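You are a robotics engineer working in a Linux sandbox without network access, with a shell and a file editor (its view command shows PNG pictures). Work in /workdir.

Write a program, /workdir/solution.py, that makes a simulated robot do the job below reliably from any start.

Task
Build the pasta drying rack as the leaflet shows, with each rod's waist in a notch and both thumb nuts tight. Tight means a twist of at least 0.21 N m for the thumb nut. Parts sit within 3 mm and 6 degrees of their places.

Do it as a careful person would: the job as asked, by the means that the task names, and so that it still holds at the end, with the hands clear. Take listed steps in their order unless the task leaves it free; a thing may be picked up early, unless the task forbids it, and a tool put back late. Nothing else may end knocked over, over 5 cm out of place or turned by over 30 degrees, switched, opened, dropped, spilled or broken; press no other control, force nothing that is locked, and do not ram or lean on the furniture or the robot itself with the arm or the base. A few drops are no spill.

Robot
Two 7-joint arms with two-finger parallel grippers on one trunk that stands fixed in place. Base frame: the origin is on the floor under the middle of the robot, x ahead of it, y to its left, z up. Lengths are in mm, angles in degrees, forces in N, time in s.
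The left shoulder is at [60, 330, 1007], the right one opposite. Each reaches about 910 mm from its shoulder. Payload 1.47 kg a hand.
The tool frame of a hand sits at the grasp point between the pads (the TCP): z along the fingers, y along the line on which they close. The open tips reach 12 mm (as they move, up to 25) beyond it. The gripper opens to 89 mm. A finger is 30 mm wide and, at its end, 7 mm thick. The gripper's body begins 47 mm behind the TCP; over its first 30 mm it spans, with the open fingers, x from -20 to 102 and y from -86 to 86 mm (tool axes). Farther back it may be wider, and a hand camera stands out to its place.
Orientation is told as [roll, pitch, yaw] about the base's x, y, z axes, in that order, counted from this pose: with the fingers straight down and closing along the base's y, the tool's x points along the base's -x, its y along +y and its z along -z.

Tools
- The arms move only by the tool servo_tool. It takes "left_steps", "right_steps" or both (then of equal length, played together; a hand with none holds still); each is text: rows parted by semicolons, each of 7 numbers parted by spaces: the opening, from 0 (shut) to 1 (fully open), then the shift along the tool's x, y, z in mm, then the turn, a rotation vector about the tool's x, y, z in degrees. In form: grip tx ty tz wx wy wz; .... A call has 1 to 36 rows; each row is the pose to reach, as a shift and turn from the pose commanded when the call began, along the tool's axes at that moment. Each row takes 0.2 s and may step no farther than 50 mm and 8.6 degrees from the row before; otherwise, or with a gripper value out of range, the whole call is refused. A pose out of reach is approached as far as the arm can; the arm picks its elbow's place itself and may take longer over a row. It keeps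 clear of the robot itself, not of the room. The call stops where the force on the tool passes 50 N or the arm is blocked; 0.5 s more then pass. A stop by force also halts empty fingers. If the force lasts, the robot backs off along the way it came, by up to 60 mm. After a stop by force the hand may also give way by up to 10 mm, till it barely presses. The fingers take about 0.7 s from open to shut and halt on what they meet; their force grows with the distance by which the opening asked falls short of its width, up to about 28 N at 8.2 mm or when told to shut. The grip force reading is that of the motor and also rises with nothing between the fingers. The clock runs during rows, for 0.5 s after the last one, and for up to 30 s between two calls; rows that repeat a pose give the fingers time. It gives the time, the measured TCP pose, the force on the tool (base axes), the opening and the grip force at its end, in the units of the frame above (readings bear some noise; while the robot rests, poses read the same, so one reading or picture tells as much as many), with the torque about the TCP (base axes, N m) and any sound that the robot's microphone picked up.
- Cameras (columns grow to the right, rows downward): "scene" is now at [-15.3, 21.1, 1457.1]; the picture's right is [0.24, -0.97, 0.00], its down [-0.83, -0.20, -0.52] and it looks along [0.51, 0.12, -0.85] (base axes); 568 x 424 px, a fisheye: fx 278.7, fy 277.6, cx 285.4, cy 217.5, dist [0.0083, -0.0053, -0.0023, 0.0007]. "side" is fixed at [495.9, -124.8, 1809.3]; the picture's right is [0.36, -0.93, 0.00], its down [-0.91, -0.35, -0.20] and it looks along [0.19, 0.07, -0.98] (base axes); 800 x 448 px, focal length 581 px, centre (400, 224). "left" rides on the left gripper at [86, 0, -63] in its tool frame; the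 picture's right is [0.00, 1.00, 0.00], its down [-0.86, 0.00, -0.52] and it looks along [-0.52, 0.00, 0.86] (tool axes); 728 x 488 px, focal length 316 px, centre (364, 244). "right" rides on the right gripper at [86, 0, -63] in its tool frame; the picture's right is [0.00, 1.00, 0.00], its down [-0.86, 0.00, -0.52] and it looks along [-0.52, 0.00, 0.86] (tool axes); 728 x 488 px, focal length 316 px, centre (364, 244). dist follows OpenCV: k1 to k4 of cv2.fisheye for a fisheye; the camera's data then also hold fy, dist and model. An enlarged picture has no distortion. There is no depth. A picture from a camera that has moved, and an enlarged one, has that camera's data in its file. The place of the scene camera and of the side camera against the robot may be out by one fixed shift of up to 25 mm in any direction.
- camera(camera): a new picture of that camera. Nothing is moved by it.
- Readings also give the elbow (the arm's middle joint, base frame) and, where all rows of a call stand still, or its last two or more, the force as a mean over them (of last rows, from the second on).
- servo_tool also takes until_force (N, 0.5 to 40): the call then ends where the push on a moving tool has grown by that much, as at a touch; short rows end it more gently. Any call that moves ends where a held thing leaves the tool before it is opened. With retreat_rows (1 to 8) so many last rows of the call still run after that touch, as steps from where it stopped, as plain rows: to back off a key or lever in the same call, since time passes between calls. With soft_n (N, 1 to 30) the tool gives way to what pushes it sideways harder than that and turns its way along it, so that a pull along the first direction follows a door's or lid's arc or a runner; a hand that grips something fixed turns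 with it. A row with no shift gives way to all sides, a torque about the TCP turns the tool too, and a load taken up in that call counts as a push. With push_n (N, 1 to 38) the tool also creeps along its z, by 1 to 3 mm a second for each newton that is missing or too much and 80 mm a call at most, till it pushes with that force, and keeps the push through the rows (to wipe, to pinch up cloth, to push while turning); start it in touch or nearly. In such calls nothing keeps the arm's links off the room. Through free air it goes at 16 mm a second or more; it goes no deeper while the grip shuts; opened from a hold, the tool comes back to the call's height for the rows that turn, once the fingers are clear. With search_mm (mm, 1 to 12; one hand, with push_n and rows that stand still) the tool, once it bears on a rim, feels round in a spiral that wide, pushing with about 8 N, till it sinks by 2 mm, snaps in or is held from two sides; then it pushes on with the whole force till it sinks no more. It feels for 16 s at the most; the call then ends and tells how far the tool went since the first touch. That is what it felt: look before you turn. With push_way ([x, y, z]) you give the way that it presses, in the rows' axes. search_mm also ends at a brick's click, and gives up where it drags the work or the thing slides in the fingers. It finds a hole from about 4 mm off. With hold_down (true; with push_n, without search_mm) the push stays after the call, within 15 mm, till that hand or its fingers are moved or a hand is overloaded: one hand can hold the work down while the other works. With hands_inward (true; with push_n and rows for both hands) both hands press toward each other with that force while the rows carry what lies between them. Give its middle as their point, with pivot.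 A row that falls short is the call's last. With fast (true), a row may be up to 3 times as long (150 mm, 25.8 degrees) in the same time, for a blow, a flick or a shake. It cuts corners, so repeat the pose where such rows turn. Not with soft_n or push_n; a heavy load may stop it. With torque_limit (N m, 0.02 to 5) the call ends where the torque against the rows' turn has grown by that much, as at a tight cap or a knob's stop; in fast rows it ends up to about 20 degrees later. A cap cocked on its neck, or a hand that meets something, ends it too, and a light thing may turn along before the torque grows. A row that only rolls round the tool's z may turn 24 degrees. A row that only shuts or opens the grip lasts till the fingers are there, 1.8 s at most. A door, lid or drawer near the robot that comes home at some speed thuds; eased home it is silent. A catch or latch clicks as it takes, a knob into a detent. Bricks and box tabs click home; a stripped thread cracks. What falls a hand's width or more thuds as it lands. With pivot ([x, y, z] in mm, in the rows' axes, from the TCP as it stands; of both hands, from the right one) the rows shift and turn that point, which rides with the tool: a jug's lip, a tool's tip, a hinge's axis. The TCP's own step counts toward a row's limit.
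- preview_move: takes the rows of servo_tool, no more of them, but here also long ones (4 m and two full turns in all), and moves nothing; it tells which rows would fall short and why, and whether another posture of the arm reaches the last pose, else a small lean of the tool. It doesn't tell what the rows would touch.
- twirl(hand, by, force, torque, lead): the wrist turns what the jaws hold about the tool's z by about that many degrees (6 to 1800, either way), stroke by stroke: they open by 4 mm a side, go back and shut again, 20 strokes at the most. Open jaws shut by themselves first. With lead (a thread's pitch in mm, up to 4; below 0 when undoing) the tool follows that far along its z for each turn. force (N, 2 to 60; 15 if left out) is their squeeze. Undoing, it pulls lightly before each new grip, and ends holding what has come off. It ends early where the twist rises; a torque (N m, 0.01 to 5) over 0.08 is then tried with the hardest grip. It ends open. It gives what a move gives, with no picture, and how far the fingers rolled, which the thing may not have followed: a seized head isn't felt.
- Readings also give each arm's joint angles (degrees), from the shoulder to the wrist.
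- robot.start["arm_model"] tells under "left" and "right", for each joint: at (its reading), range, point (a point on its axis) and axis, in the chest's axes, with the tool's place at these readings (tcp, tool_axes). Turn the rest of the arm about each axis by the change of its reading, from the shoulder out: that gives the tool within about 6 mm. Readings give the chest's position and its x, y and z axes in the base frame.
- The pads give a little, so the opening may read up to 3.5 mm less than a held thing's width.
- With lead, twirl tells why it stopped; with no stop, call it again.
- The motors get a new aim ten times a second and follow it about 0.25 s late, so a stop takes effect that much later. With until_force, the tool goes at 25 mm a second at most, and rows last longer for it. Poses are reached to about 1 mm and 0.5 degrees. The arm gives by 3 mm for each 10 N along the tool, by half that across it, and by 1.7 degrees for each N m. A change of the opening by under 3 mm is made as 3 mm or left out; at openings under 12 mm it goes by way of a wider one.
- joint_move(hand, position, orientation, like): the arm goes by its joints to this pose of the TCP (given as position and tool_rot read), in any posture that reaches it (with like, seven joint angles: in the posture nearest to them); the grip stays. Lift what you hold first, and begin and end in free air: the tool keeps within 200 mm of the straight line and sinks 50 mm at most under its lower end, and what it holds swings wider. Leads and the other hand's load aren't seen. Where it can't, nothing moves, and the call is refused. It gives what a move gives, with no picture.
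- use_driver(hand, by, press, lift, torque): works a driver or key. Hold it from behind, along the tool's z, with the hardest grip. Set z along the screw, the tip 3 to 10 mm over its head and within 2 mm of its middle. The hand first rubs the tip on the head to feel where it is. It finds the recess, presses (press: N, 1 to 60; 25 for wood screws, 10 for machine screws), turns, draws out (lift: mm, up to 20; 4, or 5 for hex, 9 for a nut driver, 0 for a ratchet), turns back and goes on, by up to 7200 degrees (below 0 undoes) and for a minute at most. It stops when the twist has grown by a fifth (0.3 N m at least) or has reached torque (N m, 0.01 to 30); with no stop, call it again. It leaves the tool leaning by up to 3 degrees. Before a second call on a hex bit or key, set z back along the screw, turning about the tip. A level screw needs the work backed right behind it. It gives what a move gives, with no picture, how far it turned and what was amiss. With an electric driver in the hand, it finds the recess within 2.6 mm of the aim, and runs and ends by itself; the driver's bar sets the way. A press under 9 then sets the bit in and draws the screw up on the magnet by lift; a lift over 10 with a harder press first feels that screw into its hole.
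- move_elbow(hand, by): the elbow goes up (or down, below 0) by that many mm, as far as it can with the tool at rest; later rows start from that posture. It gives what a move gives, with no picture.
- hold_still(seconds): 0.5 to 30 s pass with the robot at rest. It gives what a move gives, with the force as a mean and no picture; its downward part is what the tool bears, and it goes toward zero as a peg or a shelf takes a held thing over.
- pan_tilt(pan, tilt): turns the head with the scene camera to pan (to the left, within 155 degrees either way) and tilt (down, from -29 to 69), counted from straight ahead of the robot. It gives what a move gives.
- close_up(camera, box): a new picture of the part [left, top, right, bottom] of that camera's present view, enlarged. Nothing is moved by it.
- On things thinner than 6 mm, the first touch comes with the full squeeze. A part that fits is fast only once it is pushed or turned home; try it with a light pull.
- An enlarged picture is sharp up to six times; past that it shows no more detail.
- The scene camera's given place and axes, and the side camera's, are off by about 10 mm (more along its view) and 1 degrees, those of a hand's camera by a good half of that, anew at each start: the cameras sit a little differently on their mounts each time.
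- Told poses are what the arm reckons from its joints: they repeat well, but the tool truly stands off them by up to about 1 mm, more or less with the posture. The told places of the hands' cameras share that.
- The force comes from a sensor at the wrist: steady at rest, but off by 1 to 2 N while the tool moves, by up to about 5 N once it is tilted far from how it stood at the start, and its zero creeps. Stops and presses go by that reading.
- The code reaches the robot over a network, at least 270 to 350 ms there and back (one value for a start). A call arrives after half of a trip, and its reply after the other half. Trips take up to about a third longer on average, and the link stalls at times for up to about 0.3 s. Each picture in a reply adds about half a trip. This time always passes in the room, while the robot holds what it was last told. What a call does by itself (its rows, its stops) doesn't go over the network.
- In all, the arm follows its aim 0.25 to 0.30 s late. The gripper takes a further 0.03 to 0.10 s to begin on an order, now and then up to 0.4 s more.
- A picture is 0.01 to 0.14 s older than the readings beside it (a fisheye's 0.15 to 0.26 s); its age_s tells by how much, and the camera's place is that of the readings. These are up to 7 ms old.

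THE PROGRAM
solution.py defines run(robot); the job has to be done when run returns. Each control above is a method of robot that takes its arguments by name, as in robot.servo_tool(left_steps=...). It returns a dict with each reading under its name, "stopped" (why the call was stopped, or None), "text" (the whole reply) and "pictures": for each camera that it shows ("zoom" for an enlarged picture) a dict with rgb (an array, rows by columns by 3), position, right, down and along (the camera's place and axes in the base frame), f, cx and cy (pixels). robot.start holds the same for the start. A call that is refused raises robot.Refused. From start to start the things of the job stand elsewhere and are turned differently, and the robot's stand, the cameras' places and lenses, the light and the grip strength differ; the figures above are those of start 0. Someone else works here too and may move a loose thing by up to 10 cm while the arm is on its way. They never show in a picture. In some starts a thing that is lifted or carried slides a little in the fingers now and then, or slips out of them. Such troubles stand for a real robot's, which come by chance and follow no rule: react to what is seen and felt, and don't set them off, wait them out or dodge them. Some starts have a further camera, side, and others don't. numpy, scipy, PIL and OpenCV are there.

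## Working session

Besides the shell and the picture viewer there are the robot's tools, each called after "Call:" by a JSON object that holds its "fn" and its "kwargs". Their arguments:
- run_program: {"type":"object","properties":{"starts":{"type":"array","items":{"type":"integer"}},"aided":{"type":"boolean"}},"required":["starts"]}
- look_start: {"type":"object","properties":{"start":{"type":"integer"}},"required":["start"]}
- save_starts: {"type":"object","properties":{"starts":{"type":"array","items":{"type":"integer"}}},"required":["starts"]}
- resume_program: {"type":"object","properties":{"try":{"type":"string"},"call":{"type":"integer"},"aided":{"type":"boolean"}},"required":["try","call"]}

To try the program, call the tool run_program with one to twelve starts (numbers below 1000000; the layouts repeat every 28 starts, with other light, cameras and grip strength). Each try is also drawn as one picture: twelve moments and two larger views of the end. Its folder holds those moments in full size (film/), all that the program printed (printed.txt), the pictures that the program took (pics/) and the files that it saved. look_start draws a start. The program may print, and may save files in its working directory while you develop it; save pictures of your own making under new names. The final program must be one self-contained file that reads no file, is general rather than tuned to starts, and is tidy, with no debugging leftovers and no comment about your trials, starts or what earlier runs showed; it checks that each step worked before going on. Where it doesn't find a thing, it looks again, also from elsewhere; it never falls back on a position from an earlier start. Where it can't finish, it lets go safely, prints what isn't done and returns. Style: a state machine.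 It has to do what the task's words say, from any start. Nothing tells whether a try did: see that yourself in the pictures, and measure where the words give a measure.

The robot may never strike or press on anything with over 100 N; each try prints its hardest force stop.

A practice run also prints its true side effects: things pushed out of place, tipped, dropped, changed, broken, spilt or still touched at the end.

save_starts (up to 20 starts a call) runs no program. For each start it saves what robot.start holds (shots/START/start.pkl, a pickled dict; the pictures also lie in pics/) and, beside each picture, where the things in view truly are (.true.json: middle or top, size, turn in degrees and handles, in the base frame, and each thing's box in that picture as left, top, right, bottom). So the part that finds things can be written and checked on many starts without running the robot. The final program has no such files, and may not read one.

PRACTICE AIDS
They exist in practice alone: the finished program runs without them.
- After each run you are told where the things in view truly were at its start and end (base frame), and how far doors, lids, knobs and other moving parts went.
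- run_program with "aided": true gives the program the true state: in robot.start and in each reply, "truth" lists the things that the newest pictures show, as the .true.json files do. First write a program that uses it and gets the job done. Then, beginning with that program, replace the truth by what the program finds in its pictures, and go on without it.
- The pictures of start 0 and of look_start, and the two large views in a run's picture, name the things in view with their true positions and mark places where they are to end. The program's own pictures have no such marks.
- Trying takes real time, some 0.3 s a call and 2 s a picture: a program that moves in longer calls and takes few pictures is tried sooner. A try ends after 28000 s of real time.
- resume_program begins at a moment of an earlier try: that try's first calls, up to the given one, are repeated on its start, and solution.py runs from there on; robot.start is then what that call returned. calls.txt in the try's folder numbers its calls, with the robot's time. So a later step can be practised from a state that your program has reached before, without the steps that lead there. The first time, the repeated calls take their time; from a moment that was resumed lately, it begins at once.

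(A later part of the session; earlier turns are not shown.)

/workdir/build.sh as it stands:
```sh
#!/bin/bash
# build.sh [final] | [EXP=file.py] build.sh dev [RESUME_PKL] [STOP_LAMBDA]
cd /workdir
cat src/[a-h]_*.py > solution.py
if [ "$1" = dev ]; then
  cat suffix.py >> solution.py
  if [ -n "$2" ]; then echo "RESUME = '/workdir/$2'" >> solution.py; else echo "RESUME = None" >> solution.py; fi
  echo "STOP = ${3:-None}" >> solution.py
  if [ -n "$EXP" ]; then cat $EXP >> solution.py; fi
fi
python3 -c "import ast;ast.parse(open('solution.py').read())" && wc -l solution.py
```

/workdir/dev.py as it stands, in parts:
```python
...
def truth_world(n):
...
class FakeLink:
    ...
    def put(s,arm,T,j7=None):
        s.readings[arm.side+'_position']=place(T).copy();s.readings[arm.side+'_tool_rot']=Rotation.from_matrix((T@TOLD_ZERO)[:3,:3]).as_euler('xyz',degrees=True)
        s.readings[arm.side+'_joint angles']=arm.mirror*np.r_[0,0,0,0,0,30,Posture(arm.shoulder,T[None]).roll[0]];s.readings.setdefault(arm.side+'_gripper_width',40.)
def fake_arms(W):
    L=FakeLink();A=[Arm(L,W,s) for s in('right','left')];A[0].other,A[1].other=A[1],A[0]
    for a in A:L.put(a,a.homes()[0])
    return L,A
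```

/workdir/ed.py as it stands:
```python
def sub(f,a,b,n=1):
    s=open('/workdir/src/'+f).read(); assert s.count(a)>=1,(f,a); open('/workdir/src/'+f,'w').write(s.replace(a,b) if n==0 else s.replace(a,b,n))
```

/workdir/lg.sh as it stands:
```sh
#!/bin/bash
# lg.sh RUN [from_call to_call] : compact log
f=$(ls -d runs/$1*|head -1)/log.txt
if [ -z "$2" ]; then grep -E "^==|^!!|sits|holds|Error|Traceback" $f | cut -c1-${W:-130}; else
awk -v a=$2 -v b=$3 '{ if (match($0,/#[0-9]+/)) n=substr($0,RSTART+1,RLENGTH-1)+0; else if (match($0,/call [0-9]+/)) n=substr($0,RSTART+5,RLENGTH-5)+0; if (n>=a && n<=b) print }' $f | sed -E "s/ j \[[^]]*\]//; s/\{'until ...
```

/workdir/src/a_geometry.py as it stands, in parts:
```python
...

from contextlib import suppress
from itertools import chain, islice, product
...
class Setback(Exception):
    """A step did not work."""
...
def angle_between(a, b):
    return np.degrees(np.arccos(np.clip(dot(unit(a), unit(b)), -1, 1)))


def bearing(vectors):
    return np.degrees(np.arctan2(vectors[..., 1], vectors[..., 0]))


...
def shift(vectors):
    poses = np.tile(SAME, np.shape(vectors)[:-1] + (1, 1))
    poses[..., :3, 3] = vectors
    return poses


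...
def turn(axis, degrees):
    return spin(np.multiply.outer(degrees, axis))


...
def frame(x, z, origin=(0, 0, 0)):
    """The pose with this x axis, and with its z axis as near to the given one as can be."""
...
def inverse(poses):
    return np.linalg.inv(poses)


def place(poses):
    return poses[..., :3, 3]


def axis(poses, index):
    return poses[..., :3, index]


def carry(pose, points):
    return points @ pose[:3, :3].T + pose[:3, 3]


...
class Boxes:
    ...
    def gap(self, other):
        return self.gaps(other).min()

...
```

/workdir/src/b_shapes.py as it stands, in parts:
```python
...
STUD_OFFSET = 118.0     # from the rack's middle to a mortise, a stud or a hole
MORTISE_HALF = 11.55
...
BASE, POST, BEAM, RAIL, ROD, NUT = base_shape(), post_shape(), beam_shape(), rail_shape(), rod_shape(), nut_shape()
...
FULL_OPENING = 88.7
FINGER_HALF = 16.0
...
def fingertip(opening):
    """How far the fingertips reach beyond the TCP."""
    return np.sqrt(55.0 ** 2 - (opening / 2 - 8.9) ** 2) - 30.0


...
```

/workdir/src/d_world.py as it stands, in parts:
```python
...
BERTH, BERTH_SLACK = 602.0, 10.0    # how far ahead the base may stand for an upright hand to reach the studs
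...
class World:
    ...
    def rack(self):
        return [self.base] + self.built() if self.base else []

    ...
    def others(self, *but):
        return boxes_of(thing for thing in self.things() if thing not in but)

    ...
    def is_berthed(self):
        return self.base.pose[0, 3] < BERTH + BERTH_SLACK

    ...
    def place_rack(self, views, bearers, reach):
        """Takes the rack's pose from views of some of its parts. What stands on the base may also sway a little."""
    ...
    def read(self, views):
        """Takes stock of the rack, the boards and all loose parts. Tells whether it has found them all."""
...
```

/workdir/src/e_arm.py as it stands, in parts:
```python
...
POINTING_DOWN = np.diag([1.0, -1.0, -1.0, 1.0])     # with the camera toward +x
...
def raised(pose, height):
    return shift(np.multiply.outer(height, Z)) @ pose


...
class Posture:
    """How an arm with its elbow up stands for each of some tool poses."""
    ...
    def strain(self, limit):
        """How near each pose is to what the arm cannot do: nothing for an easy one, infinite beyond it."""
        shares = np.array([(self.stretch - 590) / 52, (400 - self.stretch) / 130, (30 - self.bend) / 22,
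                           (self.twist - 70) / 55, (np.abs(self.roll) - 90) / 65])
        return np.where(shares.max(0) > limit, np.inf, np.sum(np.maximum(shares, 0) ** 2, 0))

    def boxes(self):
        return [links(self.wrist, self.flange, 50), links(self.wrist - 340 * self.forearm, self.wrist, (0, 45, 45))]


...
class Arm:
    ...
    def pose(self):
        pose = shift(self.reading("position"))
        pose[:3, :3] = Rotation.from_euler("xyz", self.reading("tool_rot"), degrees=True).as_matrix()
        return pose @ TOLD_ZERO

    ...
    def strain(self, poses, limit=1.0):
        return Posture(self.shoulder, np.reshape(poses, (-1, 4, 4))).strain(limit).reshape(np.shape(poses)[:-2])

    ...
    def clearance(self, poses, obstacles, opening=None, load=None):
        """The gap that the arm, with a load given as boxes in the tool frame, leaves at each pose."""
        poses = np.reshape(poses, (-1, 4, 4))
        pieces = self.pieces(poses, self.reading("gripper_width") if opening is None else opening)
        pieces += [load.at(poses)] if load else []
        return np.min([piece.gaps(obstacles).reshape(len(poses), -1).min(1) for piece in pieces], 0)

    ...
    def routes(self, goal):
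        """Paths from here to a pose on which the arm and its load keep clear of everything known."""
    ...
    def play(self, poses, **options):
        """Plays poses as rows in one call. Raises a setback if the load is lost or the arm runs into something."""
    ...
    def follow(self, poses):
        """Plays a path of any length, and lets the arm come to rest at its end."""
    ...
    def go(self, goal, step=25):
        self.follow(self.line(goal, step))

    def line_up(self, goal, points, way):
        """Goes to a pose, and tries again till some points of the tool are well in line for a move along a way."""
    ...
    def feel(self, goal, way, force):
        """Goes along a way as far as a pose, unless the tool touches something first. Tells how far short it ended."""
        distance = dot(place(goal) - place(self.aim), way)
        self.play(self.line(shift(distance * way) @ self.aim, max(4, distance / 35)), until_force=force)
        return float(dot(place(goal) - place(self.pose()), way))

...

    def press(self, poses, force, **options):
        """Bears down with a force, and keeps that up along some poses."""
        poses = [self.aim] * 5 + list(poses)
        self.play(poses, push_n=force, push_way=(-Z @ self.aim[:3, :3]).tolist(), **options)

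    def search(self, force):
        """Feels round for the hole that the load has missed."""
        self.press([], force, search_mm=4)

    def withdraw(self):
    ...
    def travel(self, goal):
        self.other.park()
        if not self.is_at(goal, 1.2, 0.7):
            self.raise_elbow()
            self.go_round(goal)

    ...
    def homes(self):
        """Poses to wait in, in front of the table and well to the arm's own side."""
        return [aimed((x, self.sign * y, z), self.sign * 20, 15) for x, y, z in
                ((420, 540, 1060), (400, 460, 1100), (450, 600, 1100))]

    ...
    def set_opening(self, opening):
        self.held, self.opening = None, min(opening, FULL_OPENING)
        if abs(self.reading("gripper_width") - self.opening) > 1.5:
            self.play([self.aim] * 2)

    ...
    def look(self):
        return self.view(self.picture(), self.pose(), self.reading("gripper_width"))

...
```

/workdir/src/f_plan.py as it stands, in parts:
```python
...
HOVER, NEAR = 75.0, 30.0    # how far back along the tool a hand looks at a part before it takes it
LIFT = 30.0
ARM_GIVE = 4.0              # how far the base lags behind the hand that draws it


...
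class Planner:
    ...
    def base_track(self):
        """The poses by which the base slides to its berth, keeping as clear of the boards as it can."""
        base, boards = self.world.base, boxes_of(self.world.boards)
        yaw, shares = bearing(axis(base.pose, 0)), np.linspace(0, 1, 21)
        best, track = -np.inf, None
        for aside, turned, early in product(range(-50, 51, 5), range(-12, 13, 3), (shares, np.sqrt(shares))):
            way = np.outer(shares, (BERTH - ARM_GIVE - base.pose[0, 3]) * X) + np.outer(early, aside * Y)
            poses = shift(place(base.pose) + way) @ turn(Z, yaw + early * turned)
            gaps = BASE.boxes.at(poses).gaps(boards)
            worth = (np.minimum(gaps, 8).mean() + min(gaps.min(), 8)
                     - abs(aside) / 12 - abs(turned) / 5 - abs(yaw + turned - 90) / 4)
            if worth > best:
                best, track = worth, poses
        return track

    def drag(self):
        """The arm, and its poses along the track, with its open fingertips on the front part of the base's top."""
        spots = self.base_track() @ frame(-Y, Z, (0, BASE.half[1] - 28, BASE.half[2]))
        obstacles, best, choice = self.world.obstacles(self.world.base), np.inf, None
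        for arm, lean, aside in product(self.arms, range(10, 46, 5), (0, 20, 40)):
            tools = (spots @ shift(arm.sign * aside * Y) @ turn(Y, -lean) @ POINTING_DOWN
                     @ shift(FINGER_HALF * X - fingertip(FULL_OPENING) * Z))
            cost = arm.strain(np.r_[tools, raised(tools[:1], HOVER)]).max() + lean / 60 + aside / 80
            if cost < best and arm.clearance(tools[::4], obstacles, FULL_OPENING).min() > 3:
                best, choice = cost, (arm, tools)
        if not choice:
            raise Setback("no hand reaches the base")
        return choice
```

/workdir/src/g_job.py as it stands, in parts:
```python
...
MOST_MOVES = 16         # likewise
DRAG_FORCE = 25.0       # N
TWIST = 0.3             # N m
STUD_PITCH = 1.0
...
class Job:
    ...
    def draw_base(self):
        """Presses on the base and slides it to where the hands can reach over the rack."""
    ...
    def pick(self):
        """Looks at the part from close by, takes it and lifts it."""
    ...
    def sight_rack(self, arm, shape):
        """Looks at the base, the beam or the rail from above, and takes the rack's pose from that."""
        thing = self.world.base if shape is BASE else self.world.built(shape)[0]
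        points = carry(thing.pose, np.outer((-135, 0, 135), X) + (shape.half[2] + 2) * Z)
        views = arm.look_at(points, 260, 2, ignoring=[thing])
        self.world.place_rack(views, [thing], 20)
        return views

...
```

```bash
cd /workdir && W=260 ./lg.sh 020_start19 88 140; ls runs/020_start19; cat runs/020_start19/printed.txt
```

```text
== survey call 91 real 0 
 #93 servo l n8 [571.4,297.6,1004.5] [0.2,31.1,-179.9] F [-0.2,0.2,0.2] w 88.8 t155 
 #95 picture left
 #97 servo l n8 [631.7,57.3,1003.5] [0.0,31.0,-179.9] F [-0.4,0.3,-0.1] w 88.8 t159 
 #99 picture left
 #101 servo l n15 [420.5,540.3,1061.1] [0.1,14.9,-160.1] F [-0.1,0.2,-0.2] w 88.8 t165 
 #103 servo r n7 [571.0,-624.0,1002.4] [-0.3,31.0,179.9] F [-0.2,-0.2,-0.5] w 88.8 t168 
 #105 picture right
 #107 servo r n7 [631.2,-402.8,1003.1] [-0.1,31.0,-180.0] F [-0.1,0.0,-0.1] w 88.8 t172 
 #109 picture right
 #111 servo r n7 [570.0,-183.8,1002.4] [-0.1,31.1,180.0] F [0.1,-0.2,0.0] w 88.8 t177 
 #113 picture right
 base [821. -20.8 755.4] x[-0.118 0.993 0. ] z[ 0. -0. 1.] like 0.93
 frame board [ 695.4 -360.4 746. ] x[ 0.998 -0.065 0. ] z[0. 0. 1.] like 0.84
 rod board [706.8 267.2 746. ] x[ 0.999 0.035 -0. ] z[0. 0. 1.] like 0.88
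 beam [ 701.9 -256.9 771.4] x[ 0.998 -0.065 0. ] z[-0. 0. 1.] like 0.87
 rail [ 698.4 -314.8 767.4] x[ 0.998 -0.065 0. ] z[-0. 0. 1.] like 0.89
 post [ 673.9 -417.5 772.4] x[ 0.998 -0.066 0. ] z[-0. 0. 1.] like 0.94
 post [ 677.2 -367.6 772.5] x[ 0.998 -0.065 0. ] z[-0. -0. 1.] like 0.92
 rod [706.2 282.2 768.8] x[ 0.999 0.035 -0. ] z[0. 0. 1.] like 0.93
 rod [708.2 220.2 769.3] x[ 0.999 0.034 -0. ] z[0. 0. 1.] like 0.92
 rod [709.4 189.4 770.1] x[0.999 0.035 0. ] z[-0. -0. 1.] like 0.92
 rod [707.2 251.3 769.2] x[ 0.999 0.035 -0. ] z[0. 0. 1.] like 0.92
 rod [710.5 158.5 770.2] x[ 0.999 0.035 -0. ] z[0. 0. 1.] like 0.91
 rod [705.2 313.3 768.7] x[ 0.999 0.035 -0. ] z[0. 0. 1.] like 0.87
 rod [703.2 375.6 767.7] x[0.999 0.037 0. ] z[-0. -0. 1.] like 0.86
 rod [704.1 344.5 768.3] x[0.999 0.035 0. ] z[-0. -0. 1.] like 0.85
 nut [ 579. -459.7 762.9] x[1. 0. 0.] z[-0. 0. 1.] like 0.92
 nut [ 907.6 -752.2 759.4] x[0.032 0.78 0.624] z[-0.026 -0.624 0.781] like 0.63
== choose call 113 real 47 
== draw_base call 113 real 47 
 #115 servo r n9 [783.3,-25.4,862.0] [0.1,25.1,-173.1] F [0.0,-0.2,0.3] w 88.8 t194 
 #117 picture right
 rack [('base',[0.2,-0.6,-0.2])] like [0.96] base [821.2 -21.4 755.2] 96.61 tips []
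 #118 servo r n21 uf4 [783.9,-25.5,785.7] [0.0,25.0,-173.1] F [0.2,-0.5,0.6] w 88.8 t201 stopped in row 21 (right hand): the force on the tool changed by as much as was asked; the commanded pose now lies on the row's li 
 #119 servo r n25 {'push_n': 25.0} [574.9,-21.4,747.0] [-0.5,26.3,-179.4] F [13.0,-2.7,24.3] w 91.5 t207 
 #120 servo r n5 [561.0,-20.3,767.6] [0.0,24.9,-179.2] F [-0.3,0.6,0.1] w 88.8 t209 
 #122 servo r n6 [563.4,-28.5,938.4] [0.0,24.9,-179.2] F [-0.5,0.1,-0.3] w 88.8 t211 
 #124 picture right
 #126 servo r n4 [445.6,-31.0,921.9] [0.0,25.0,-179.3] F [-0.2,0.0,0.0] w 88.8 t215 
 #128 picture right
 rack [('base',[-6.5,-0.5,0.0])] like [0.0] base [591.5 -22. 755.2] 92.24 tips []
!! SETBACK the base is not where it was seen
== recover call 128 real 97 
calls.txt
film
film.png
log.txt
pics
printed.txt
room.pkl
s0091.pkl
s0113.pkl
s0128.pkl
solution.py
v0095.pkl
v0099.pkl
v0105.pkl
v0109.pkl
v0113.pkl
v0117.pkl
v0124.pkl
v0128.pkl
Setback in draw_base: the base is not where it was seen.
calls 128 real 97
```

```bash
cd /workdir && python3 vv.py 020_start19 117 124 128 && tail -30 runs/020_start19/calls.txt | cut -c1-260
```

```text
99 160.9 s camera
100 161.5 s preview_move
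101 165.4 s servo_tool
102 165.7 s preview_move
103 168.0 s servo_tool
104 169.3 s hold_still
105 169.6 s camera
106 170.1 s preview_move
107 172.5 s servo_tool
108 173.8 s hold_still
109 174.2 s camera
110 174.7 s preview_move
111 177.0 s servo_tool
112 178.3 s hold_still
113 178.6 s camera
114 190.9 s preview_move
115 193.7 s servo_tool
116 195.1 s hold_still
117 195.4 s camera
118 200.9 s servo_tool
119 206.8 s servo_tool
120 208.8 s servo_tool
121 209.2 s preview_move
122 211.2 s servo_tool
123 212.5 s hold_still
124 212.8 s camera
125 213.3 s preview_move
126 215.0 s servo_tool
127 216.3 s hold_still
128 216.6 s camera
```

View /workdir/v/o.png

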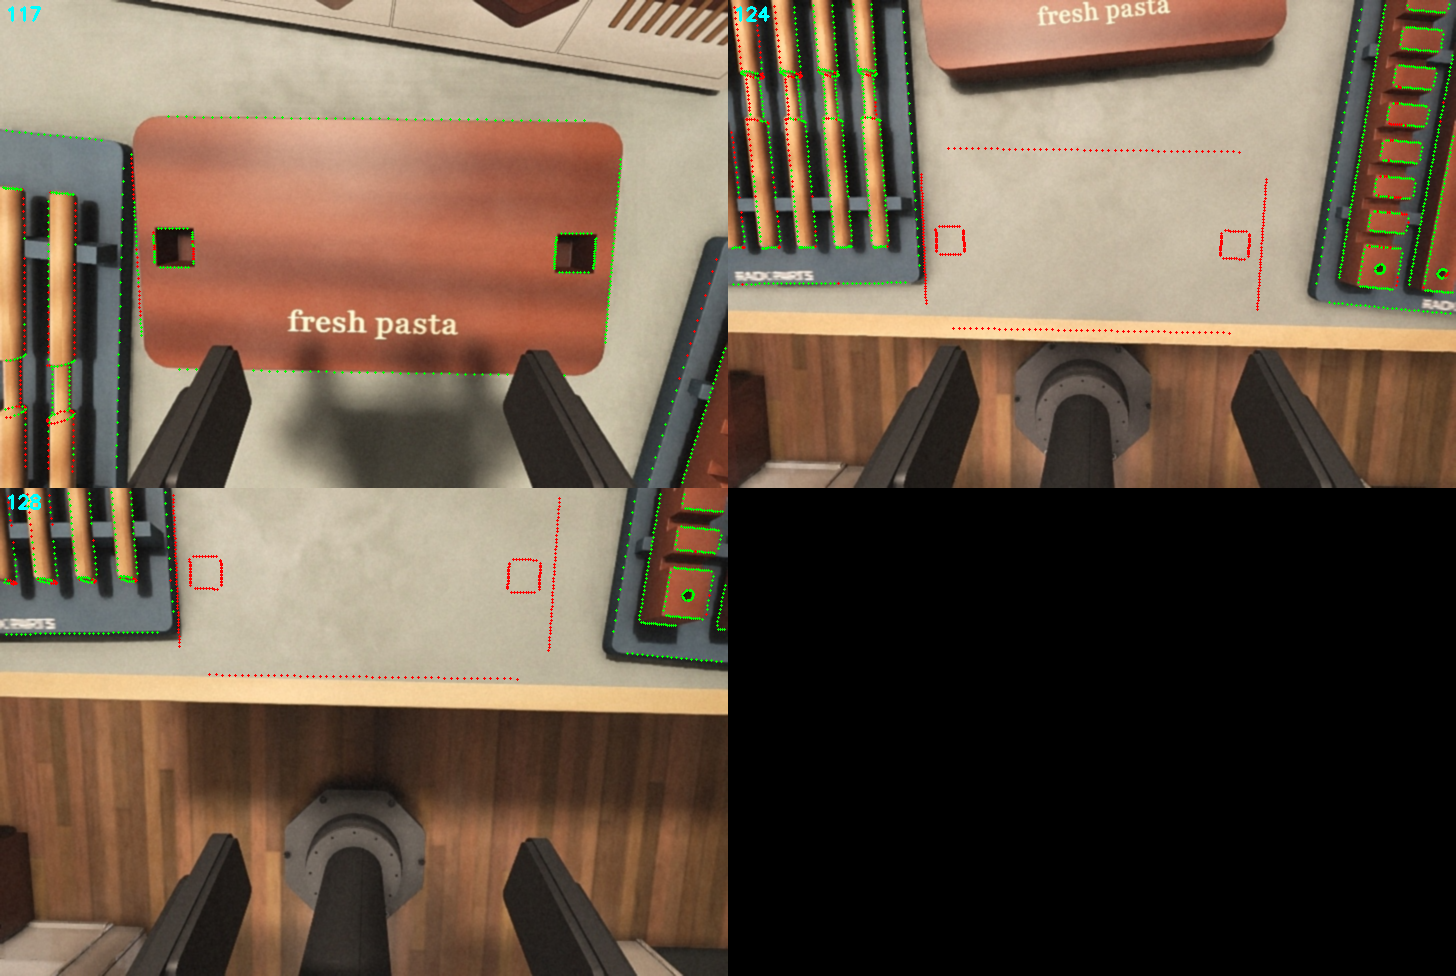

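```bash
cd /workdir; grep -n -A28 "def hook" runs/019_start10/solution.py; grep -n -A22 "def draw_base" runs/019_start10/solution.py; grep -n -B1 -A14 "draw_base" runs/019_start10/log.txt | cut -c1-230 | head -30; cat t25.py
```

```text
1702:    def hook(self):
1703-        """The arm, and its poses along the track, with the backs of its open fingers behind the base's far edge."""
1704-        edges = self.base_track() @ frame(-Y, Z, (0, -BASE.half[1], BASE.half[2]))
1705-        obstacles, best, choice = self.world.obstacles(self.world.base), np.inf, None
1706-        for arm, first, last, aside, less in product(self.arms, range(26, 51, 4), range(14, 39, 4), (0, 15, 30), (0, 5)):
1707-            leans = np.linspace(first, last, len(edges))
1708-            sunk = (HOOK_DEPTH - np.linspace(less, 0, len(edges))) / np.cos(np.radians(leans)) - fingertip(FULL_OPENING)
1709-            tools = (edges @ shift(arm.sign * aside * Y) @ turn(Y, -leans) @ POINTING_DOWN
1710-                     @ shift(FINGER_HALF * X + np.outer(sunk, Z)))
1711-            cost = arm.strain(tools).max() + abs(first - last) / 100 + aside / 80 + less / 15
1712-            if cost < best and arm.clearance(tools[:2], obstacles, FULL_OPENING).min() > 3:
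1713-                best, choice = cost, (arm, tools)
1714-        if not choice:
1715-            raise Setback("no hand reaches behind the base")
1716-        return choice
1717-
1718-
1719-# ================================================================ the job
1720-
1721-MOST_SETBACKS = 8       # in a row, with no part added between them
1722-MOST_MOVES = 16         # likewise
1723-TWIST = 0.3             # N m
1724-STUD_PITCH = 1.0
1725-
1726-# Where a nut feels for its stud, in the tool frame: beside it, right on it, and then round about.
1727-NUT_TOUCHES = np.vstack([4.5 * Y, 0 * X, 1.6 * spokes(Z, 6), 3 * X, -3 * X])
1728-
1729-# The rounds of a survey: for each arm, the spots that its camera looks down from, with the hand's heading.
1730-SURVEY = ({"right": ((620, -620, 0), (680, -400, 0), (620, -180, 0)), "left": ((620, 300, 0), (680, 60, 0))},
1799:    def draw_base(self):
1800-        """Hooks the base by its far edge and slides it to where the hands can reach over the rack."""
1801-        base = self.world.base
1802-        arm, _ = self.planner.hook()
1803-        self.sight_rack(arm, BASE)
1804-        arm, tools = self.planner.hook()
1805-        beyond = shift(14 * unit(place(tools[0]) - place(tools[-1]))) @ tools[0]
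1806-        arm.travel(raised(beyond, 55))
1807-        arm.set_opening(FULL_OPENING)
1808-        if arm.feel(beyond, -Z, 5) > 3:
1809-            raise Setback("something is in the way behind the base")
1810-        arm.go(tools[0], 5)
1811-        arm.follow(tools[1:])
1812-        base.pose = self.planner.base_track()[-1]
1813-        with suppress(Setback):     # the robot stops when the base leaves both fingers, as if it had lost a load
1814-            arm.go(shift(22 * X) @ tools[-1], 5)
1815-        arm.go(shift(22 * X + 55 * Z) @ tools[-1], 12)
1816-        self.sight_rack(arm, BASE)
1817-        if not self.world.is_berthed():
1818-            raise Setback("the base did not come along")
1819-        return self.choose
1820-
1821-    def pick(self):
33-== choose call 24 real 90 
34:== draw_base call 24 real 90 
35-  #26 servo l n15  [419.2, 540.1, 1060.0] [0.3, 15.2, -159.8] F [0.0, 0.1, 0.2] w 88.9 j [-24 -24  -7 130   0  60 -10] t62   
36-  #28 servo r n14  [675.9, -135.8, 933.6] [0.3, 15.0, 160.3] F [0.3, -0.4, 0.5] w 88.9 j [ 13  28   9  89 -17  54  50] t67   
37-  #30 picture right
38-  #32 servo r n4  [740.9, -215.0, 894.7] [0.3, 15.0, 160.3] F [0.4, -0.6, 0.9] w 88.9 j [  7  38   7  79 -16  51  40] t72   
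39-  #34 picture right
40-    rack [('base', [0.5, -0.0, -0.3])] like [0.96] base [751.7 -97.2 754.7] 92.55 tips []
41-  #36 servo r n8  [863.2, -92.5, 819.5] [0.1, 34.0, -177.5] F [0.0, 0.1, 0.8] w 88.9 j [ 16  72   6  40 -23  36  28] t78   
42-  #37 servo r n14 {'until_force': 5} [863.0, -93.3, 763.5] [0.1, 33.9, -177.6] F [-0.4, 0.1, 0.4] w 88.9 j [ 16  80   5  34 -23  34  28] t82   
43-  #38 servo r n4  [849.2, -92.6, 763.4] [0.1, 33.9, -177.5] F [-0.3, -0.1, 0.8] w 88.9 j [ 16  73   4  48 -25  28  32] t85   
44-  #39 servo r n21  [696.2, -96.6, 768.4] [-0.2, 30.7, -179.4] F [5.9, 0.3, 3.6] w 88.9 j [ 26  43  -8 101 -34   9  54] t90   
45-  #40 servo r n6  [714.3, -96.1, 763.9] [-0.1, 30.1, -179.3] F [-0.1, -0.2, 0.4] w 88.9 j [ 24  46  -5  96 -32  12  50] t92   
46-  #41 servo r n6  [713.8, -97.1, 818.7] [-0.1, 30.1, -179.3] F [-0.4, -0.1, 0.6] w 88.9 j [ 21  39  -2  98 -30  17  47] t94   
47-  #43 servo r n6  [558.5, -97.7, 927.1] [-0.1, 30.1, -179.4] F [-0.3, -0.3, 0.6] w 88.9 j [ 29   4  -2 129 -34  23  54] t97   
48-  #45 picture right
import warnings;warnings.simplefilter('ignore')
from dev import *
for n in (0,2,8,9,16,24,27):
  for dx,dy in ((0,0),(80,0),(70,60),(70,-60)):
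    W=truth_world(n);L,A=fake_arms(W);P=Planner(W,A);W.base.pose=shift((dx,dy,0))@W.base.pose
    tr=P.base_track()
    try: a,tools=P.drag();h='%s strain %s lean %s'%(a.side,a.strain(tools[[0,-1]]).round(2),angle_between(axis(tools[0],2),-Z).round())
    except Setback: h='NONE'
    print('%d base %s %.0f -> %s %.0f gap %.0f %s'%(n,place(W.base.pose)[:2],bearing(axis(W.base.pose,0)),place(tr[-1])[:2].round(),bearing(axis(tr[-1],0)),BASE.boxes.at(tr).gap(boxes_of(W.boards)),h))
```

```bash
cd /workdir && python3 - <<'EOF'
from ed import sub
s=open('src/f_plan.py').read()
i=s.index('    def drag(self):')
s=s[:i]+'''    def stride(self, track):
        """The mortise that lags, and the poses of the base as that is drawn along a track and past the other."""
        base = self.world.base.pose
        offset = STUD_OFFSET if base[0, 0] > 0 else -STUD_OFFSET
        pivot, way = carry(base, -offset * X), place(track @ shift(offset * X))
        poses = [frame(offset * (spot - pivot), Z, spot) for spot in way if spot[0] > pivot[0] - STRIDE]
        return offset, poses @ shift(-offset * X)

    def hook(self, track, rim, opening, least_lean, asides):
        """The best pull along a track with the backs of the fingers on a rim of the base's top, if there is one."""
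        rims = track @ frame(-Y, Z, (*rim, BASE.half[2]))
        obstacles, best, pull = self.world.obstacles(self.world.base), np.inf, None
        for arm, first, last, aside in product(self.arms, range(30, 51, 4), range(least_lean, 47, 4), asides):
            leans = np.linspace(first, last, len(rims))
            sunk = HOOK_DEPTH / np.cos(np.radians(leans)) - fingertip(opening)
            tools = (rims @ shift(HOOK_GAP * X + arm.sign * aside * Y) @ turn(Y, -leans) @ POINTING_DOWN
                     @ shift(FINGER_HALF * X + np.outer(sunk, Z)))
            cost = arm.strain(tools, 0.8).max() + abs(first - last) / 100 + aside / 80
            if cost < best and arm.clearance(tools[:2], obstacles, opening).min() > 3:
                best, pull = cost, Pull(arm, opening, tools, track[-1])
        return pull

    def pull(self):
        """The next pull on the base: all the way by its far edge, or one stride by a mortise if that is too far."""
        track = self.base_track()
        offset, stride = self.stride(track)
        pull = (self.hook(track, (0, -BASE.half[1]), FULL_OPENING, 14, (0, 15, 30))
                or self.hook(stride, (offset, MORTISE_HALF), 0.0, 30, [0]))
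        if not pull:
            raise Setback("no hand reaches the base")
        return pull
'''
s=s.replace('''ARM_GIVE = 4.0              # how far the base lags behind the hand that draws it
''','''HOOK_DEPTH, HOOK_GAP = 9.0, 1.5     # how far below and behind a rim the fingers go to draw the base by it
STRIDE = 40.0                       # how far one end of the base may be drawn ahead of the other

Pull = namedtuple("Pull", "arm opening tools end")
''').replace("(BERTH - ARM_GIVE - base.pose[0, 3])","(BERTH - 3 * HOOK_GAP - base.pose[0, 3])")
open('src/f_plan.py','w').write(s)
sub('a_geometry.py','from contextlib import suppress','from collections import namedtuple\nfrom contextlib import suppress')
s=open('src/g_job.py').read()
i=s.index('    def draw_base(self):');j=s.index('    def pick(self):')
s=s[:i]+'''    def draw_base(self):
        """Hooks the base and slides it toward where the hands can reach over the rack."""
        base = self.world.base
        arm, opening, tools, end = self.planner.pull()
        grip = inverse(base.pose) @ tools[0]
        arm.travel(raised(tools[0], HOVER))
        arm.set_opening(opening)
        self.world.place_rack([arm.look()], [base], 8)
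        arm.line_up(raised(base.pose @ grip, NEAR), np.zeros((1, 3)), Z)
        if arm.feel(base.pose @ grip, -Z, 8) > 3:
            raise Setback("the fingers met something on their way to the base")
        arm.follow(tools[1:])
        base.pose = end
        with suppress(Setback):     # the robot stops as the base leaves the fingers, as it would for a lost load
            arm.go(raised(tools[-1], LIFT), 8)
        arm.go(raised(tools[-1], 2 * LIFT))
        self.sight_rack(arm, BASE)
        return self.choose

'''+s[j:]
s=s.replace("DRAG_FORCE = 25.0       # N\n","")
open('src/g_job.py','w').write(s)
sub('e_arm.py','''    def press(self, poses, force, **options):
        """Bears down with a force, and keeps that up along some poses."""
        poses = [self.aim] * 5 + list(poses)
        self.play(poses, push_n=force, push_way=(-Z @ self.aim[:3, :3]).tolist(), **options)

    def search(self, force):
        """Feels round for the hole that the load has missed."""
        self.press([], force, search_mm=4)
''','''    def search(self, force):
        """Bears down, and feels round for the hole that the load has missed."""
        self.play([self.aim] * 5, push_n=force, push_way=(-Z @ self.aim[:3, :3]).tolist(), search_mm=4)
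''')
EOF
cat > t25.py <<'EOF'
import warnings;warnings.simplefilter('ignore')
from dev import *
for n in (0,2,8,9,16,24,27):
  for dx,dy in ((0,0),(80,0),(70,60),(70,-60)):
    W=truth_world(n);L,A=fake_arms(W);P=Planner(W,A);W.base.pose=shift((dx,dy,0))@W.base.pose
    s='%d base %s %.0f:'%(n,place(W.base.pose)[:2].round(),bearing(axis(W.base.pose,0)))
    for k in range(8):
        if W.is_berthed():break
        try: a,o,tools,end=P.pull()
        except Setback: s+=' NONE';break
        L.put(a,a.homes()[0]);ok=next(a.routes(raised(tools[0],HOVER)),None) is not None
        W.base.pose=end;s+=' | %s%s%s L%.0f-%.0f %.0f %.0f'%(a.side[0],'E' if o else 'M','' if ok else ' NOROUTE',*angle_between(axis(tools[[0,-1]],2),-Z),end[0,3],bearing(axis(end,0)))
    print(s)
EOF
python3 t25.py
```

```text
0 base [762. -49.] 89: | rE L46-46 598 89
0 base [842. -49.] 89: | lM L38-38 824 98 | rM L30-30 788 80 | lM L30-30 751 98 | rE L38-34 598 92
0 base [832.  11.] 89: | lM L30-30 814 99 | rM L30-30 777 82 | lM L30-30 746 98 | rE L42-42 598 92
0 base [ 832. -109.] 89: | lM L46-46 813 97 | rM L30-30 784 82 | rE L50-30 598 91
2 base [ 733. -201.] 89: | rE L30-18 598 89
2 base [ 813. -201.] 89: | rM L30-30 791 99 NONE
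2 base [ 803. -141.] 89: NONE
2 base [ 803. -261.] 89: | rM L30-30 781 98 | rE L38-18 598 89
8 base [ 734. -250.] 94: | rE L30-18 598 91
8 base [ 814. -250.] 94: NONE
8 base [ 804. -190.] 94: NONE
8 base [ 804. -310.] 94: NONE
9 base [746. -55.] 86: | rE L38-38 598 89
9 base [826. -55.] 86: | lM L34-34 802 97 | rM L30-30 770 82 | rE L50-46 598 88
9 base [816.   5.] 86: NONE
9 base [ 816. -115.] 86: | rM L50-42 791 97 | rM L30-30 761 80 | rE L46-34 598 89
16 base [ 731. -156.] 77: | rE L30-14 598 89
16 base [ 811. -156.] 77: | rM L50-30 770 97 | rE L34-22 598 91
16 base [801. -96.] 77: | lM L34-34 760 99 | rE L34-26 598 90
16 base [ 801. -216.] 77: | rM L34-30 757 97 | rE L30-18 598 91
24 base [778. -52.] 86: | rE L50-46 598 89
24 base [858. -52.] 86: | lM L46-46 831 99 | rM L30-30 793 81 | lM L30-30 756 99 | rE L42-34 598 90
24 base [848.   8.] 86: | lM L34-34 825 99 | rM L30-30 791 83 | lM L30-30 760 98 | rE L42-34 598 92
24 base [ 848. -112.] 86: NONE
27 base [774. -60.] 91: | rE L50-46 598 91
27 base [854. -60.] 91: | rM L34-34 835 82 | lM L38-38 802 98 | rM L30-30 769 82 | rE L50-42 598 88
27 base [844.   0.] 91: | rM L34-34 824 83 | lM L34-34 793 98 | rM L30-30 757 81 | rE L50-46 598 90
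27 base [ 844. -120.] 91: NONE
```

```bash
cd /workdir && cat > t26.py <<'EOF'
import warnings;warnings.simplefilter('ignore')
from dev import *
for n,dx,dy in ((2,70,60),(8,80,0),(9,70,60),(24,70,-60)):
    W=truth_world(n);L,A=fake_arms(W);P=Planner(W,A);W.base.pose=shift((dx,dy,0))@W.base.pose
    tr=P.base_track();off,st=P.stride(tr);print(n,off,len(st),place(st[[0,-1]]).round(), 'gap',W.base.boxes().gap(W.others(W.base)))
    rims=st@frame(-Y,Z,(off,MORTISE_HALF,14))
    for a in A:
        for lean in (14,22,30,38,46,54):
            tools=rims@turn(Y,-lean)@POINTING_DOWN@shift(16*X+(9/np.cos(np.radians(lean))-fingertip(0))*Z)
            p=Posture(a.shoulder,tools[[0,-1]])
            print('  ',a.side,lean,p.stretch.round(),p.bend.round(),p.twist.round(),a.clearance(tools[:1],W.obstacles(W.base),0).round(1))
EOF
python3 t26.py
```

```text
2 118.0 5 [[ 803. -141.  754.]
 [ 784. -162.  754.]] gap -16.0
   right 14 [678. 628.] [65. 50.] [14. 13.] [-8.9]
   right 22 [649. 597.] [55. 33.] [17. 15.] [-8.9]
   right 30 [624. 571.] [34. 19.] [26. 23.] [-8.9]
   right 38 [607. 552.] [23.  9.] [43. 59.] [-8.9]
   right 46 [595. 543.] [19. 10.] [ 71. 130.] [-8.9]
   right 54 [595. 580.] [20. 10.] [ 95. 110.] [-8.9]
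   left 14 [697. 677.] [65. 67.] [14. 16.] [-8.9]
   left 22 [668. 653.] [57. 61.] [17. 21.] [-8.9]
   left 30 [643. 632.] [42. 44.] [24. 31.] [-8.9]
   left 38 [625. 617.] [28. 36.] [38. 46.] [-8.9]
   left 46 [612. 607.] [21. 33.] [63. 64.] [-8.9]
   left 54 [607. 601.] [21. 35.] [90. 81.] [-8.9]
8 -118.0 6 [[ 814. -250.  754.]
 [ 786. -251.  754.]] gap 32.735195511254204
   right 14 [630. 575.] [51. 38.] [13. 13.] [17.]
   right 22 [599. 544.] [33. 23.] [14. 14.] [19.]
   right 30 [572. 517.] [18. 10.] [17. 22.] [19.]
   right 38 [550. 495.] [6. 7.] [ 57. 135.] [19.]
   right 46 [535. 574.] [12.  8.] [150.  39.] [19.]
   right 54 [599. 540.] [ 6. 10.] [ 78. 150.] [13.5]
   left 14 [918. 871.] [69. 67.] [17. 16.] [17.]
   left 22 [897. 845.] [64. 60.] [22. 20.] [19.]
   left 30 [878. 822.] [59. 53.] [30. 26.] [19.]
   left 38 [862. 803.] [55. 47.] [38. 34.] [19.]
   left 46 [850. 789.] [52. 42.] [48. 45.] [19.]
   left 54 [842. 779.] [50. 39.] [59. 57.] [13.5]
9 118.0 6 [[816.   5. 754.]
 [791. -18. 754.]] gap -15.999999999999996
   right 14 [766. 699.] [67. 65.] [16. 14.] [-1.8]
   right 22 [740. 670.] [60. 56.] [20. 16.] [-1.8]
   right 30 [717. 644.] [53. 41.] [26. 21.] [-1.8]
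   right 38 [699. 625.] [47. 26.] [35. 35.] [-1.8]
   right 46 [684. 612.] [42. 18.] [45. 63.] [-1.8]
   right 54 [675. 606.] [38. 17.] [58. 96.] [-1.8]
   left 14 [660. 621.] [64. 50.] [13. 16.] [-1.8]
   left 22 [629. 594.] [41. 37.] [14. 22.] [-1.8]
   left 30 [602. 573.] [25. 27.] [19. 36.] [-1.8]
   left 38 [583. 560.] [12. 22.] [37. 58.] [-1.8]
   left 46 [565. 556.] [10. 22.] [118.  82.] [-1.8]
   left 54 [608. 555.] [ 8. 26.] [ 77. 101.] [-1.8]
24 118.0 5 [[ 848. -112.  754.]
 [ 818.  -88.  754.]] gap -11.999999999999998
   right 14 [737. 692.] [65. 64.] [15. 14.] [-17.]
   right 22 [709. 662.] [57. 55.] [18. 15.] [-4.3]
   right 30 [685. 636.] [49. 36.] [23. 20.] [9.9]
   right 38 [664. 616.] [42. 22.] [30. 34.] [19.]
   right 46 [649. 602.] [35. 14.] [41. 71.] [19.]
   right 54 [642. 600.] [26. 14.] [ 67. 107.] [19.]
   left 14 [730. 675.] [64. 66.] [14. 15.] [-17.]
   left 22 [699. 648.] [55. 56.] [15. 19.] [-4.3]
   left 30 [673. 626.] [46. 38.] [19. 30.] [9.9]
   left 38 [652. 609.] [37. 29.] [24. 46.] [19.]
   left 46 [638. 599.] [21. 26.] [44. 68.] [19.]
   left 54 [628. 595.] [16. 27.] [85. 88.] [19.]
```

```bash
cd /workdir && python3 - <<'EOF'
from ed import sub
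sub('f_plan.py','''    def hook(self, track, rim, opening, least_lean, asides):
        """The best pull along a track with the backs of the fingers on a rim of the base's top, if there is one."""
        rims = track @ frame(-Y, Z, (*rim, BASE.half[2]))
        obstacles, best, pull = self.world.obstacles(self.world.base), np.inf, None
        for arm, first, last, aside in product(self.arms, range(30, 51, 4), range(least_lean, 47, 4), asides):
            leans = np.linspace(first, last, len(rims))
            sunk = HOOK_DEPTH / np.cos(np.radians(leans)) - fingertip(opening)
''','''    def hook(self, track, rim, room, opening, asides):
        """The best pull along a track with the backs of the fingers on a rim of the base that has so much room
        behind it, if there is one."""
        rims = track @ frame(-Y, Z, (*rim, BASE.half[2]))
        obstacles, best, pull = self.world.obstacles(self.world.base), np.inf, None
        for arm, first, last, aside in product(self.arms, range(22, 47, 4), range(14, 47, 4), asides):
            leans = np.linspace(first, last, len(rims))
            depths = np.minimum(HOOK_DEPTH, (room - 2 * HOOK_GAP) * np.sin(np.radians(2 * leans)) / 2)
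            sunk = depths / np.cos(np.radians(leans)) - fingertip(opening)
''')
sub('f_plan.py',"+ abs(first - last) / 100 + aside / 80\n","+ abs(first - last) / 100 + aside / 80 - depths.min() / 10\n")
sub('f_plan.py','''(0, -BASE.half[1]), FULL_OPENING, 14, (0, 15, 30))
                or self.hook(stride, (offset, MORTISE_HALF), 0.0, 30, [0]))''','''(0, -BASE.half[1]), np.inf, FULL_OPENING, (0, 15, 30))
                or self.hook(stride, (offset, MORTISE_HALF), 2 * MORTISE_HALF, 0.0, [0]))''')
sub('f_plan.py',"arm.strain(tools, 0.8)","arm.strain(tools, 0.8 if opening else 1.0)")
EOF
sed -i 's/^    s=.%d base/    if W.base.boxes().gap(W.others(W.base))<0: continue\n&/; s/for dx,dy in ((0,0),(80,0),(70,60),(70,-60))/for dx,dy in ((0,0),(95,0),(80,30),(80,-30))/; s/for n in (0,2,8,9,16,24,27)/for n in range(0,28,2)/' t25.py; python3 t25.py | cut -c1-150
```

```text
0 base [762. -49.] 89: | rE L46-46 598 89
0 base [857. -49.] 89: | lM L42-42 837 98 | rM L30-30 806 83 | lM L34-34 773 99 | rM L22-22 739 83 | rE L38-38 598 89
0 base [842. -19.] 89: | lM L34-34 824 98 | rM L30-30 788 81 | lM L30-30 749 100 | rE L42-30 598 97
0 base [842. -79.] 89: | lM L42-42 823 98 | rM L30-30 792 82 | lM L30-30 759 98 | rE L38-34 598 92
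2 base [ 733. -201.] 89: | rE L26-14 598 89
2 base [ 828. -201.] 89: | rM L34-30 811 97 | rM L22-22 777 81 | rE L38-18 598 90
2 base [ 813. -231.] 89: | rM L30-26 791 99 | rM L22-18 754 81 | rE L30-14 598 87
4 base [ 768. -174.] 86: | rE L34-22 598 89
4 base [ 863. -174.] 86: | rM L46-42 836 99 | rM L30-26 797 80 | rE L46-22 598 89
4 base [ 848. -144.] 86: | rM L46-42 822 98 | rM L26-22 787 81 | rE L42-26 598 90
6 base [ 735. -200.] 90: | rE L26-14 598 90
6 base [ 830. -200.] 90: | rM L26-26 812 82 | rM L38-26 778 98 | rE L38-18 598 92
6 base [ 815. -230.] 90: | rM L22-22 799 82 | rM L30-26 765 98 | rE L30-18 598 92
8 base [ 734. -250.] 94: | rE L26-14 598 91
8 base [ 829. -250.] 94: | rM L26-22 805 82 | rM L26-26 772 99 | rE L34-18 598 93
8 base [ 814. -220.] 94: | rM L22-22 786 81 | rE L42-18 598 90
8 base [ 814. -280.] 94: | rM L22-22 791 83 | rM L22-22 758 98 | rE L26-18 598 92
10 base [751. -97.] 92: | rE L34-26 598 92
10 base [846. -97.] 92: | rM L30-30 827 83 | lM L38-38 797 98 | rM L22-22 765 82 | rE L42-30 598 88
12 base [ 747. -149.] 89: | rE L30-18 598 89
12 base [ 842. -149.] 89: | rM L46-38 824 98 | rM L26-22 788 80 | rE L42-26 598 89
12 base [ 827. -119.] 89: | lM L46-46 810 97 | rM L26-22 776 81 | rE L42-26 598 90
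14 base [ 746. -201.] 94: | rE L26-18 598 91
14 base [ 841. -201.] 94: | rM L26-26 816 82 | rM L34-30 781 99 | rE L38-22 598 90
14 base [ 826. -171.] 94: | rM L26-22 802 83 | rM L34-30 770 98 | rE L34-22 598 92
16 base [ 731. -156.] 77: | rE L30-14 598 89
16 base [ 826. -156.] 77: | rM L46-38 782 99 | rE L38-22 598 93
16 base [ 811. -126.] 77: | lM L38-38 770 97 | rE L34-26 598 91
16 base [ 811. -186.] 77: | rM L46-30 770 97 | rE L34-22 598 91
18 base [740. -50.] 90: | rE L38-34 598 90
18 base [835. -50.] 90: | rM L30-30 817 81 | lM L34-34 782 98 | rM L22-22 748 82 | rE L42-38 598 88
18 base [820. -20.] 90: | rM L30-30 803 82 | lM L30-30 770 98 | rM L22-22 738 82 | rE L46-42 598 88
18 base [820. -80.] 90: | rM L26-26 804 82 | lM L34-34 767 99 | rE L42-34 598 90
20 base [ 752. -152.] 90: | rE L30-22 598 90
20 base [ 847. -152.] 90: | rM L26-26 828 81 | rM L46-34 791 99 | rM L22-22 754 81 | rE L34-18 598 90
22 base [ 755. -101.] 90: | rE L34-26 598 90
22 base [ 850. -101.] 90: | rM L30-30 831 81 | lM L42-42 793 99 | rM L22-22 756 81 | rE L38-26 598 90
22 base [835. -71.] 90: | rM L30-30 817 81 | lM L34-34 782 98 | rM L22-22 748 82 | rE L38-30 598 88
24 base [778. -52.] 86: | rE L46-42 598 89
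24 base [873. -52.] 86: | lM L46-46 845 100 | rM L34-34 811 83 | lM L34-34 783 97 | rM L22-22 748 80 | rE L42-38 598 89
24 base [858. -22.] 86: | lM L38-38 831 99 | rM L34-34 797 83 | lM L30-30 765 98 | rE L46-30 598 92
26 base [ 745. -243.] 89: | rE L26-14 598 89
26 base [ 840. -243.] 89: | rM L34-30 822 98 | rM L26-22 786 81 | rE L42-18 598 90
26 base [ 825. -213.] 89: | rM L34-30 808 97 | rM L22-22 774 81 | rE L34-18 598 90
26 base [ 825. -273.] 89: | rM L30-26 808 97 | rM L22-22 774 81 | rE L34-18 598 90
```

```bash
cd /workdir && ./build.sh dev runs/020_start19/s0113.pkl "lambda job,name: name in ('pick','recover')"
```

```text
2137 solution.py
```

Call:
{"fn": "resume_program", "kwargs": {"try": "020_start19", "call": 113, "aided": true}}

```text
start 19: the program ran to its end; ended at 277 s after 64 calls; force stops 0; side effects: none; picture: runs/021_start19/film.png
truly, at the start (base frame, mm): pasta rack base middle [734.0, -50.0, 754.0], turned -84.0 degrees; square post middle [697.0, -369.0, 771.0], turned -94.0 degrees; square post middle [693.0, -419.0, 771.0], turned -94.0 degrees; notched beam middle [701.0, -257.0, 770.0], turned -4.0 degrees; clamp rail middle [698.0, -315.0, 766.0], turned -4.0 degrees; drying rod middle [703.0, 375.0, 768.0], turned -88.0 degrees; drying rod middle [704.0, 345.0, 768.0], turned -88.0 degrees; drying rod middle [705.0, 314.0, 768.0], turned -88.0 degrees; drying rod middle [706.0, 283.0, 768.0], turned -88.0 degrees; drying rod middle [707.0, 252.0, 768.0], turned -88.0 degrees; drying rod middle [708.0, 221.0, 768.0], turned -88.0 degrees; drying rod middle [710.0, 190.0, 768.0], turned -88.0 degrees; drying rod middle [711.0, 159.0, 768.0], turned -88.0 degrees; thumb nut middle [559.0, -162.0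, 748.0], turned -18.0 degrees; thumb nut middle [751.0, -546.0, 748.0], turned -67.0 degrees; rack rod board middle [707.0, 267.0, 754.0], turned -88.0 degrees
truly, at the end (base frame, mm): pasta rack base middle [607.0, -22.0, 754.0], turned -89.0 degrees; square post middle [697.0, -369.0, 771.0], turned -94.0 degrees; square post middle [693.0, -419.0, 771.0], turned -94.0 degrees; notched beam middle [701.0, -257.0, 770.0], turned -4.0 degrees; clamp rail middle [698.0, -315.0, 766.0], turned -4.0 degrees; drying rod middle [703.0, 375.0, 768.0], turned -88.0 degrees; drying rod middle [704.0, 345.0, 768.0], turned -88.0 degrees; drying rod middle [705.0, 314.0, 768.0], turned -88.0 degrees; drying rod middle [706.0, 283.0, 768.0], turned -88.0 degrees; drying rod middle [707.0, 252.0, 768.0], turned -88.0 degrees; drying rod middle [708.0, 221.0, 768.0], turned -88.0 degrees; drying rod middle [710.0, 190.0, 768.0], turned -88.0 degrees; drying rod middle [711.0, 159.0, 768.0], turned -88.0 degrees; thumb nut middle [578.0, -460.0, 760.0], turned -23.0 degrees; thumb nut middle [751.0, -546.0, 748.0], turned -67.0 degrees; rack rod board middle [707.0, 267.0, 754.0], turned -88.0 degrees
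calls 177 real 133
```

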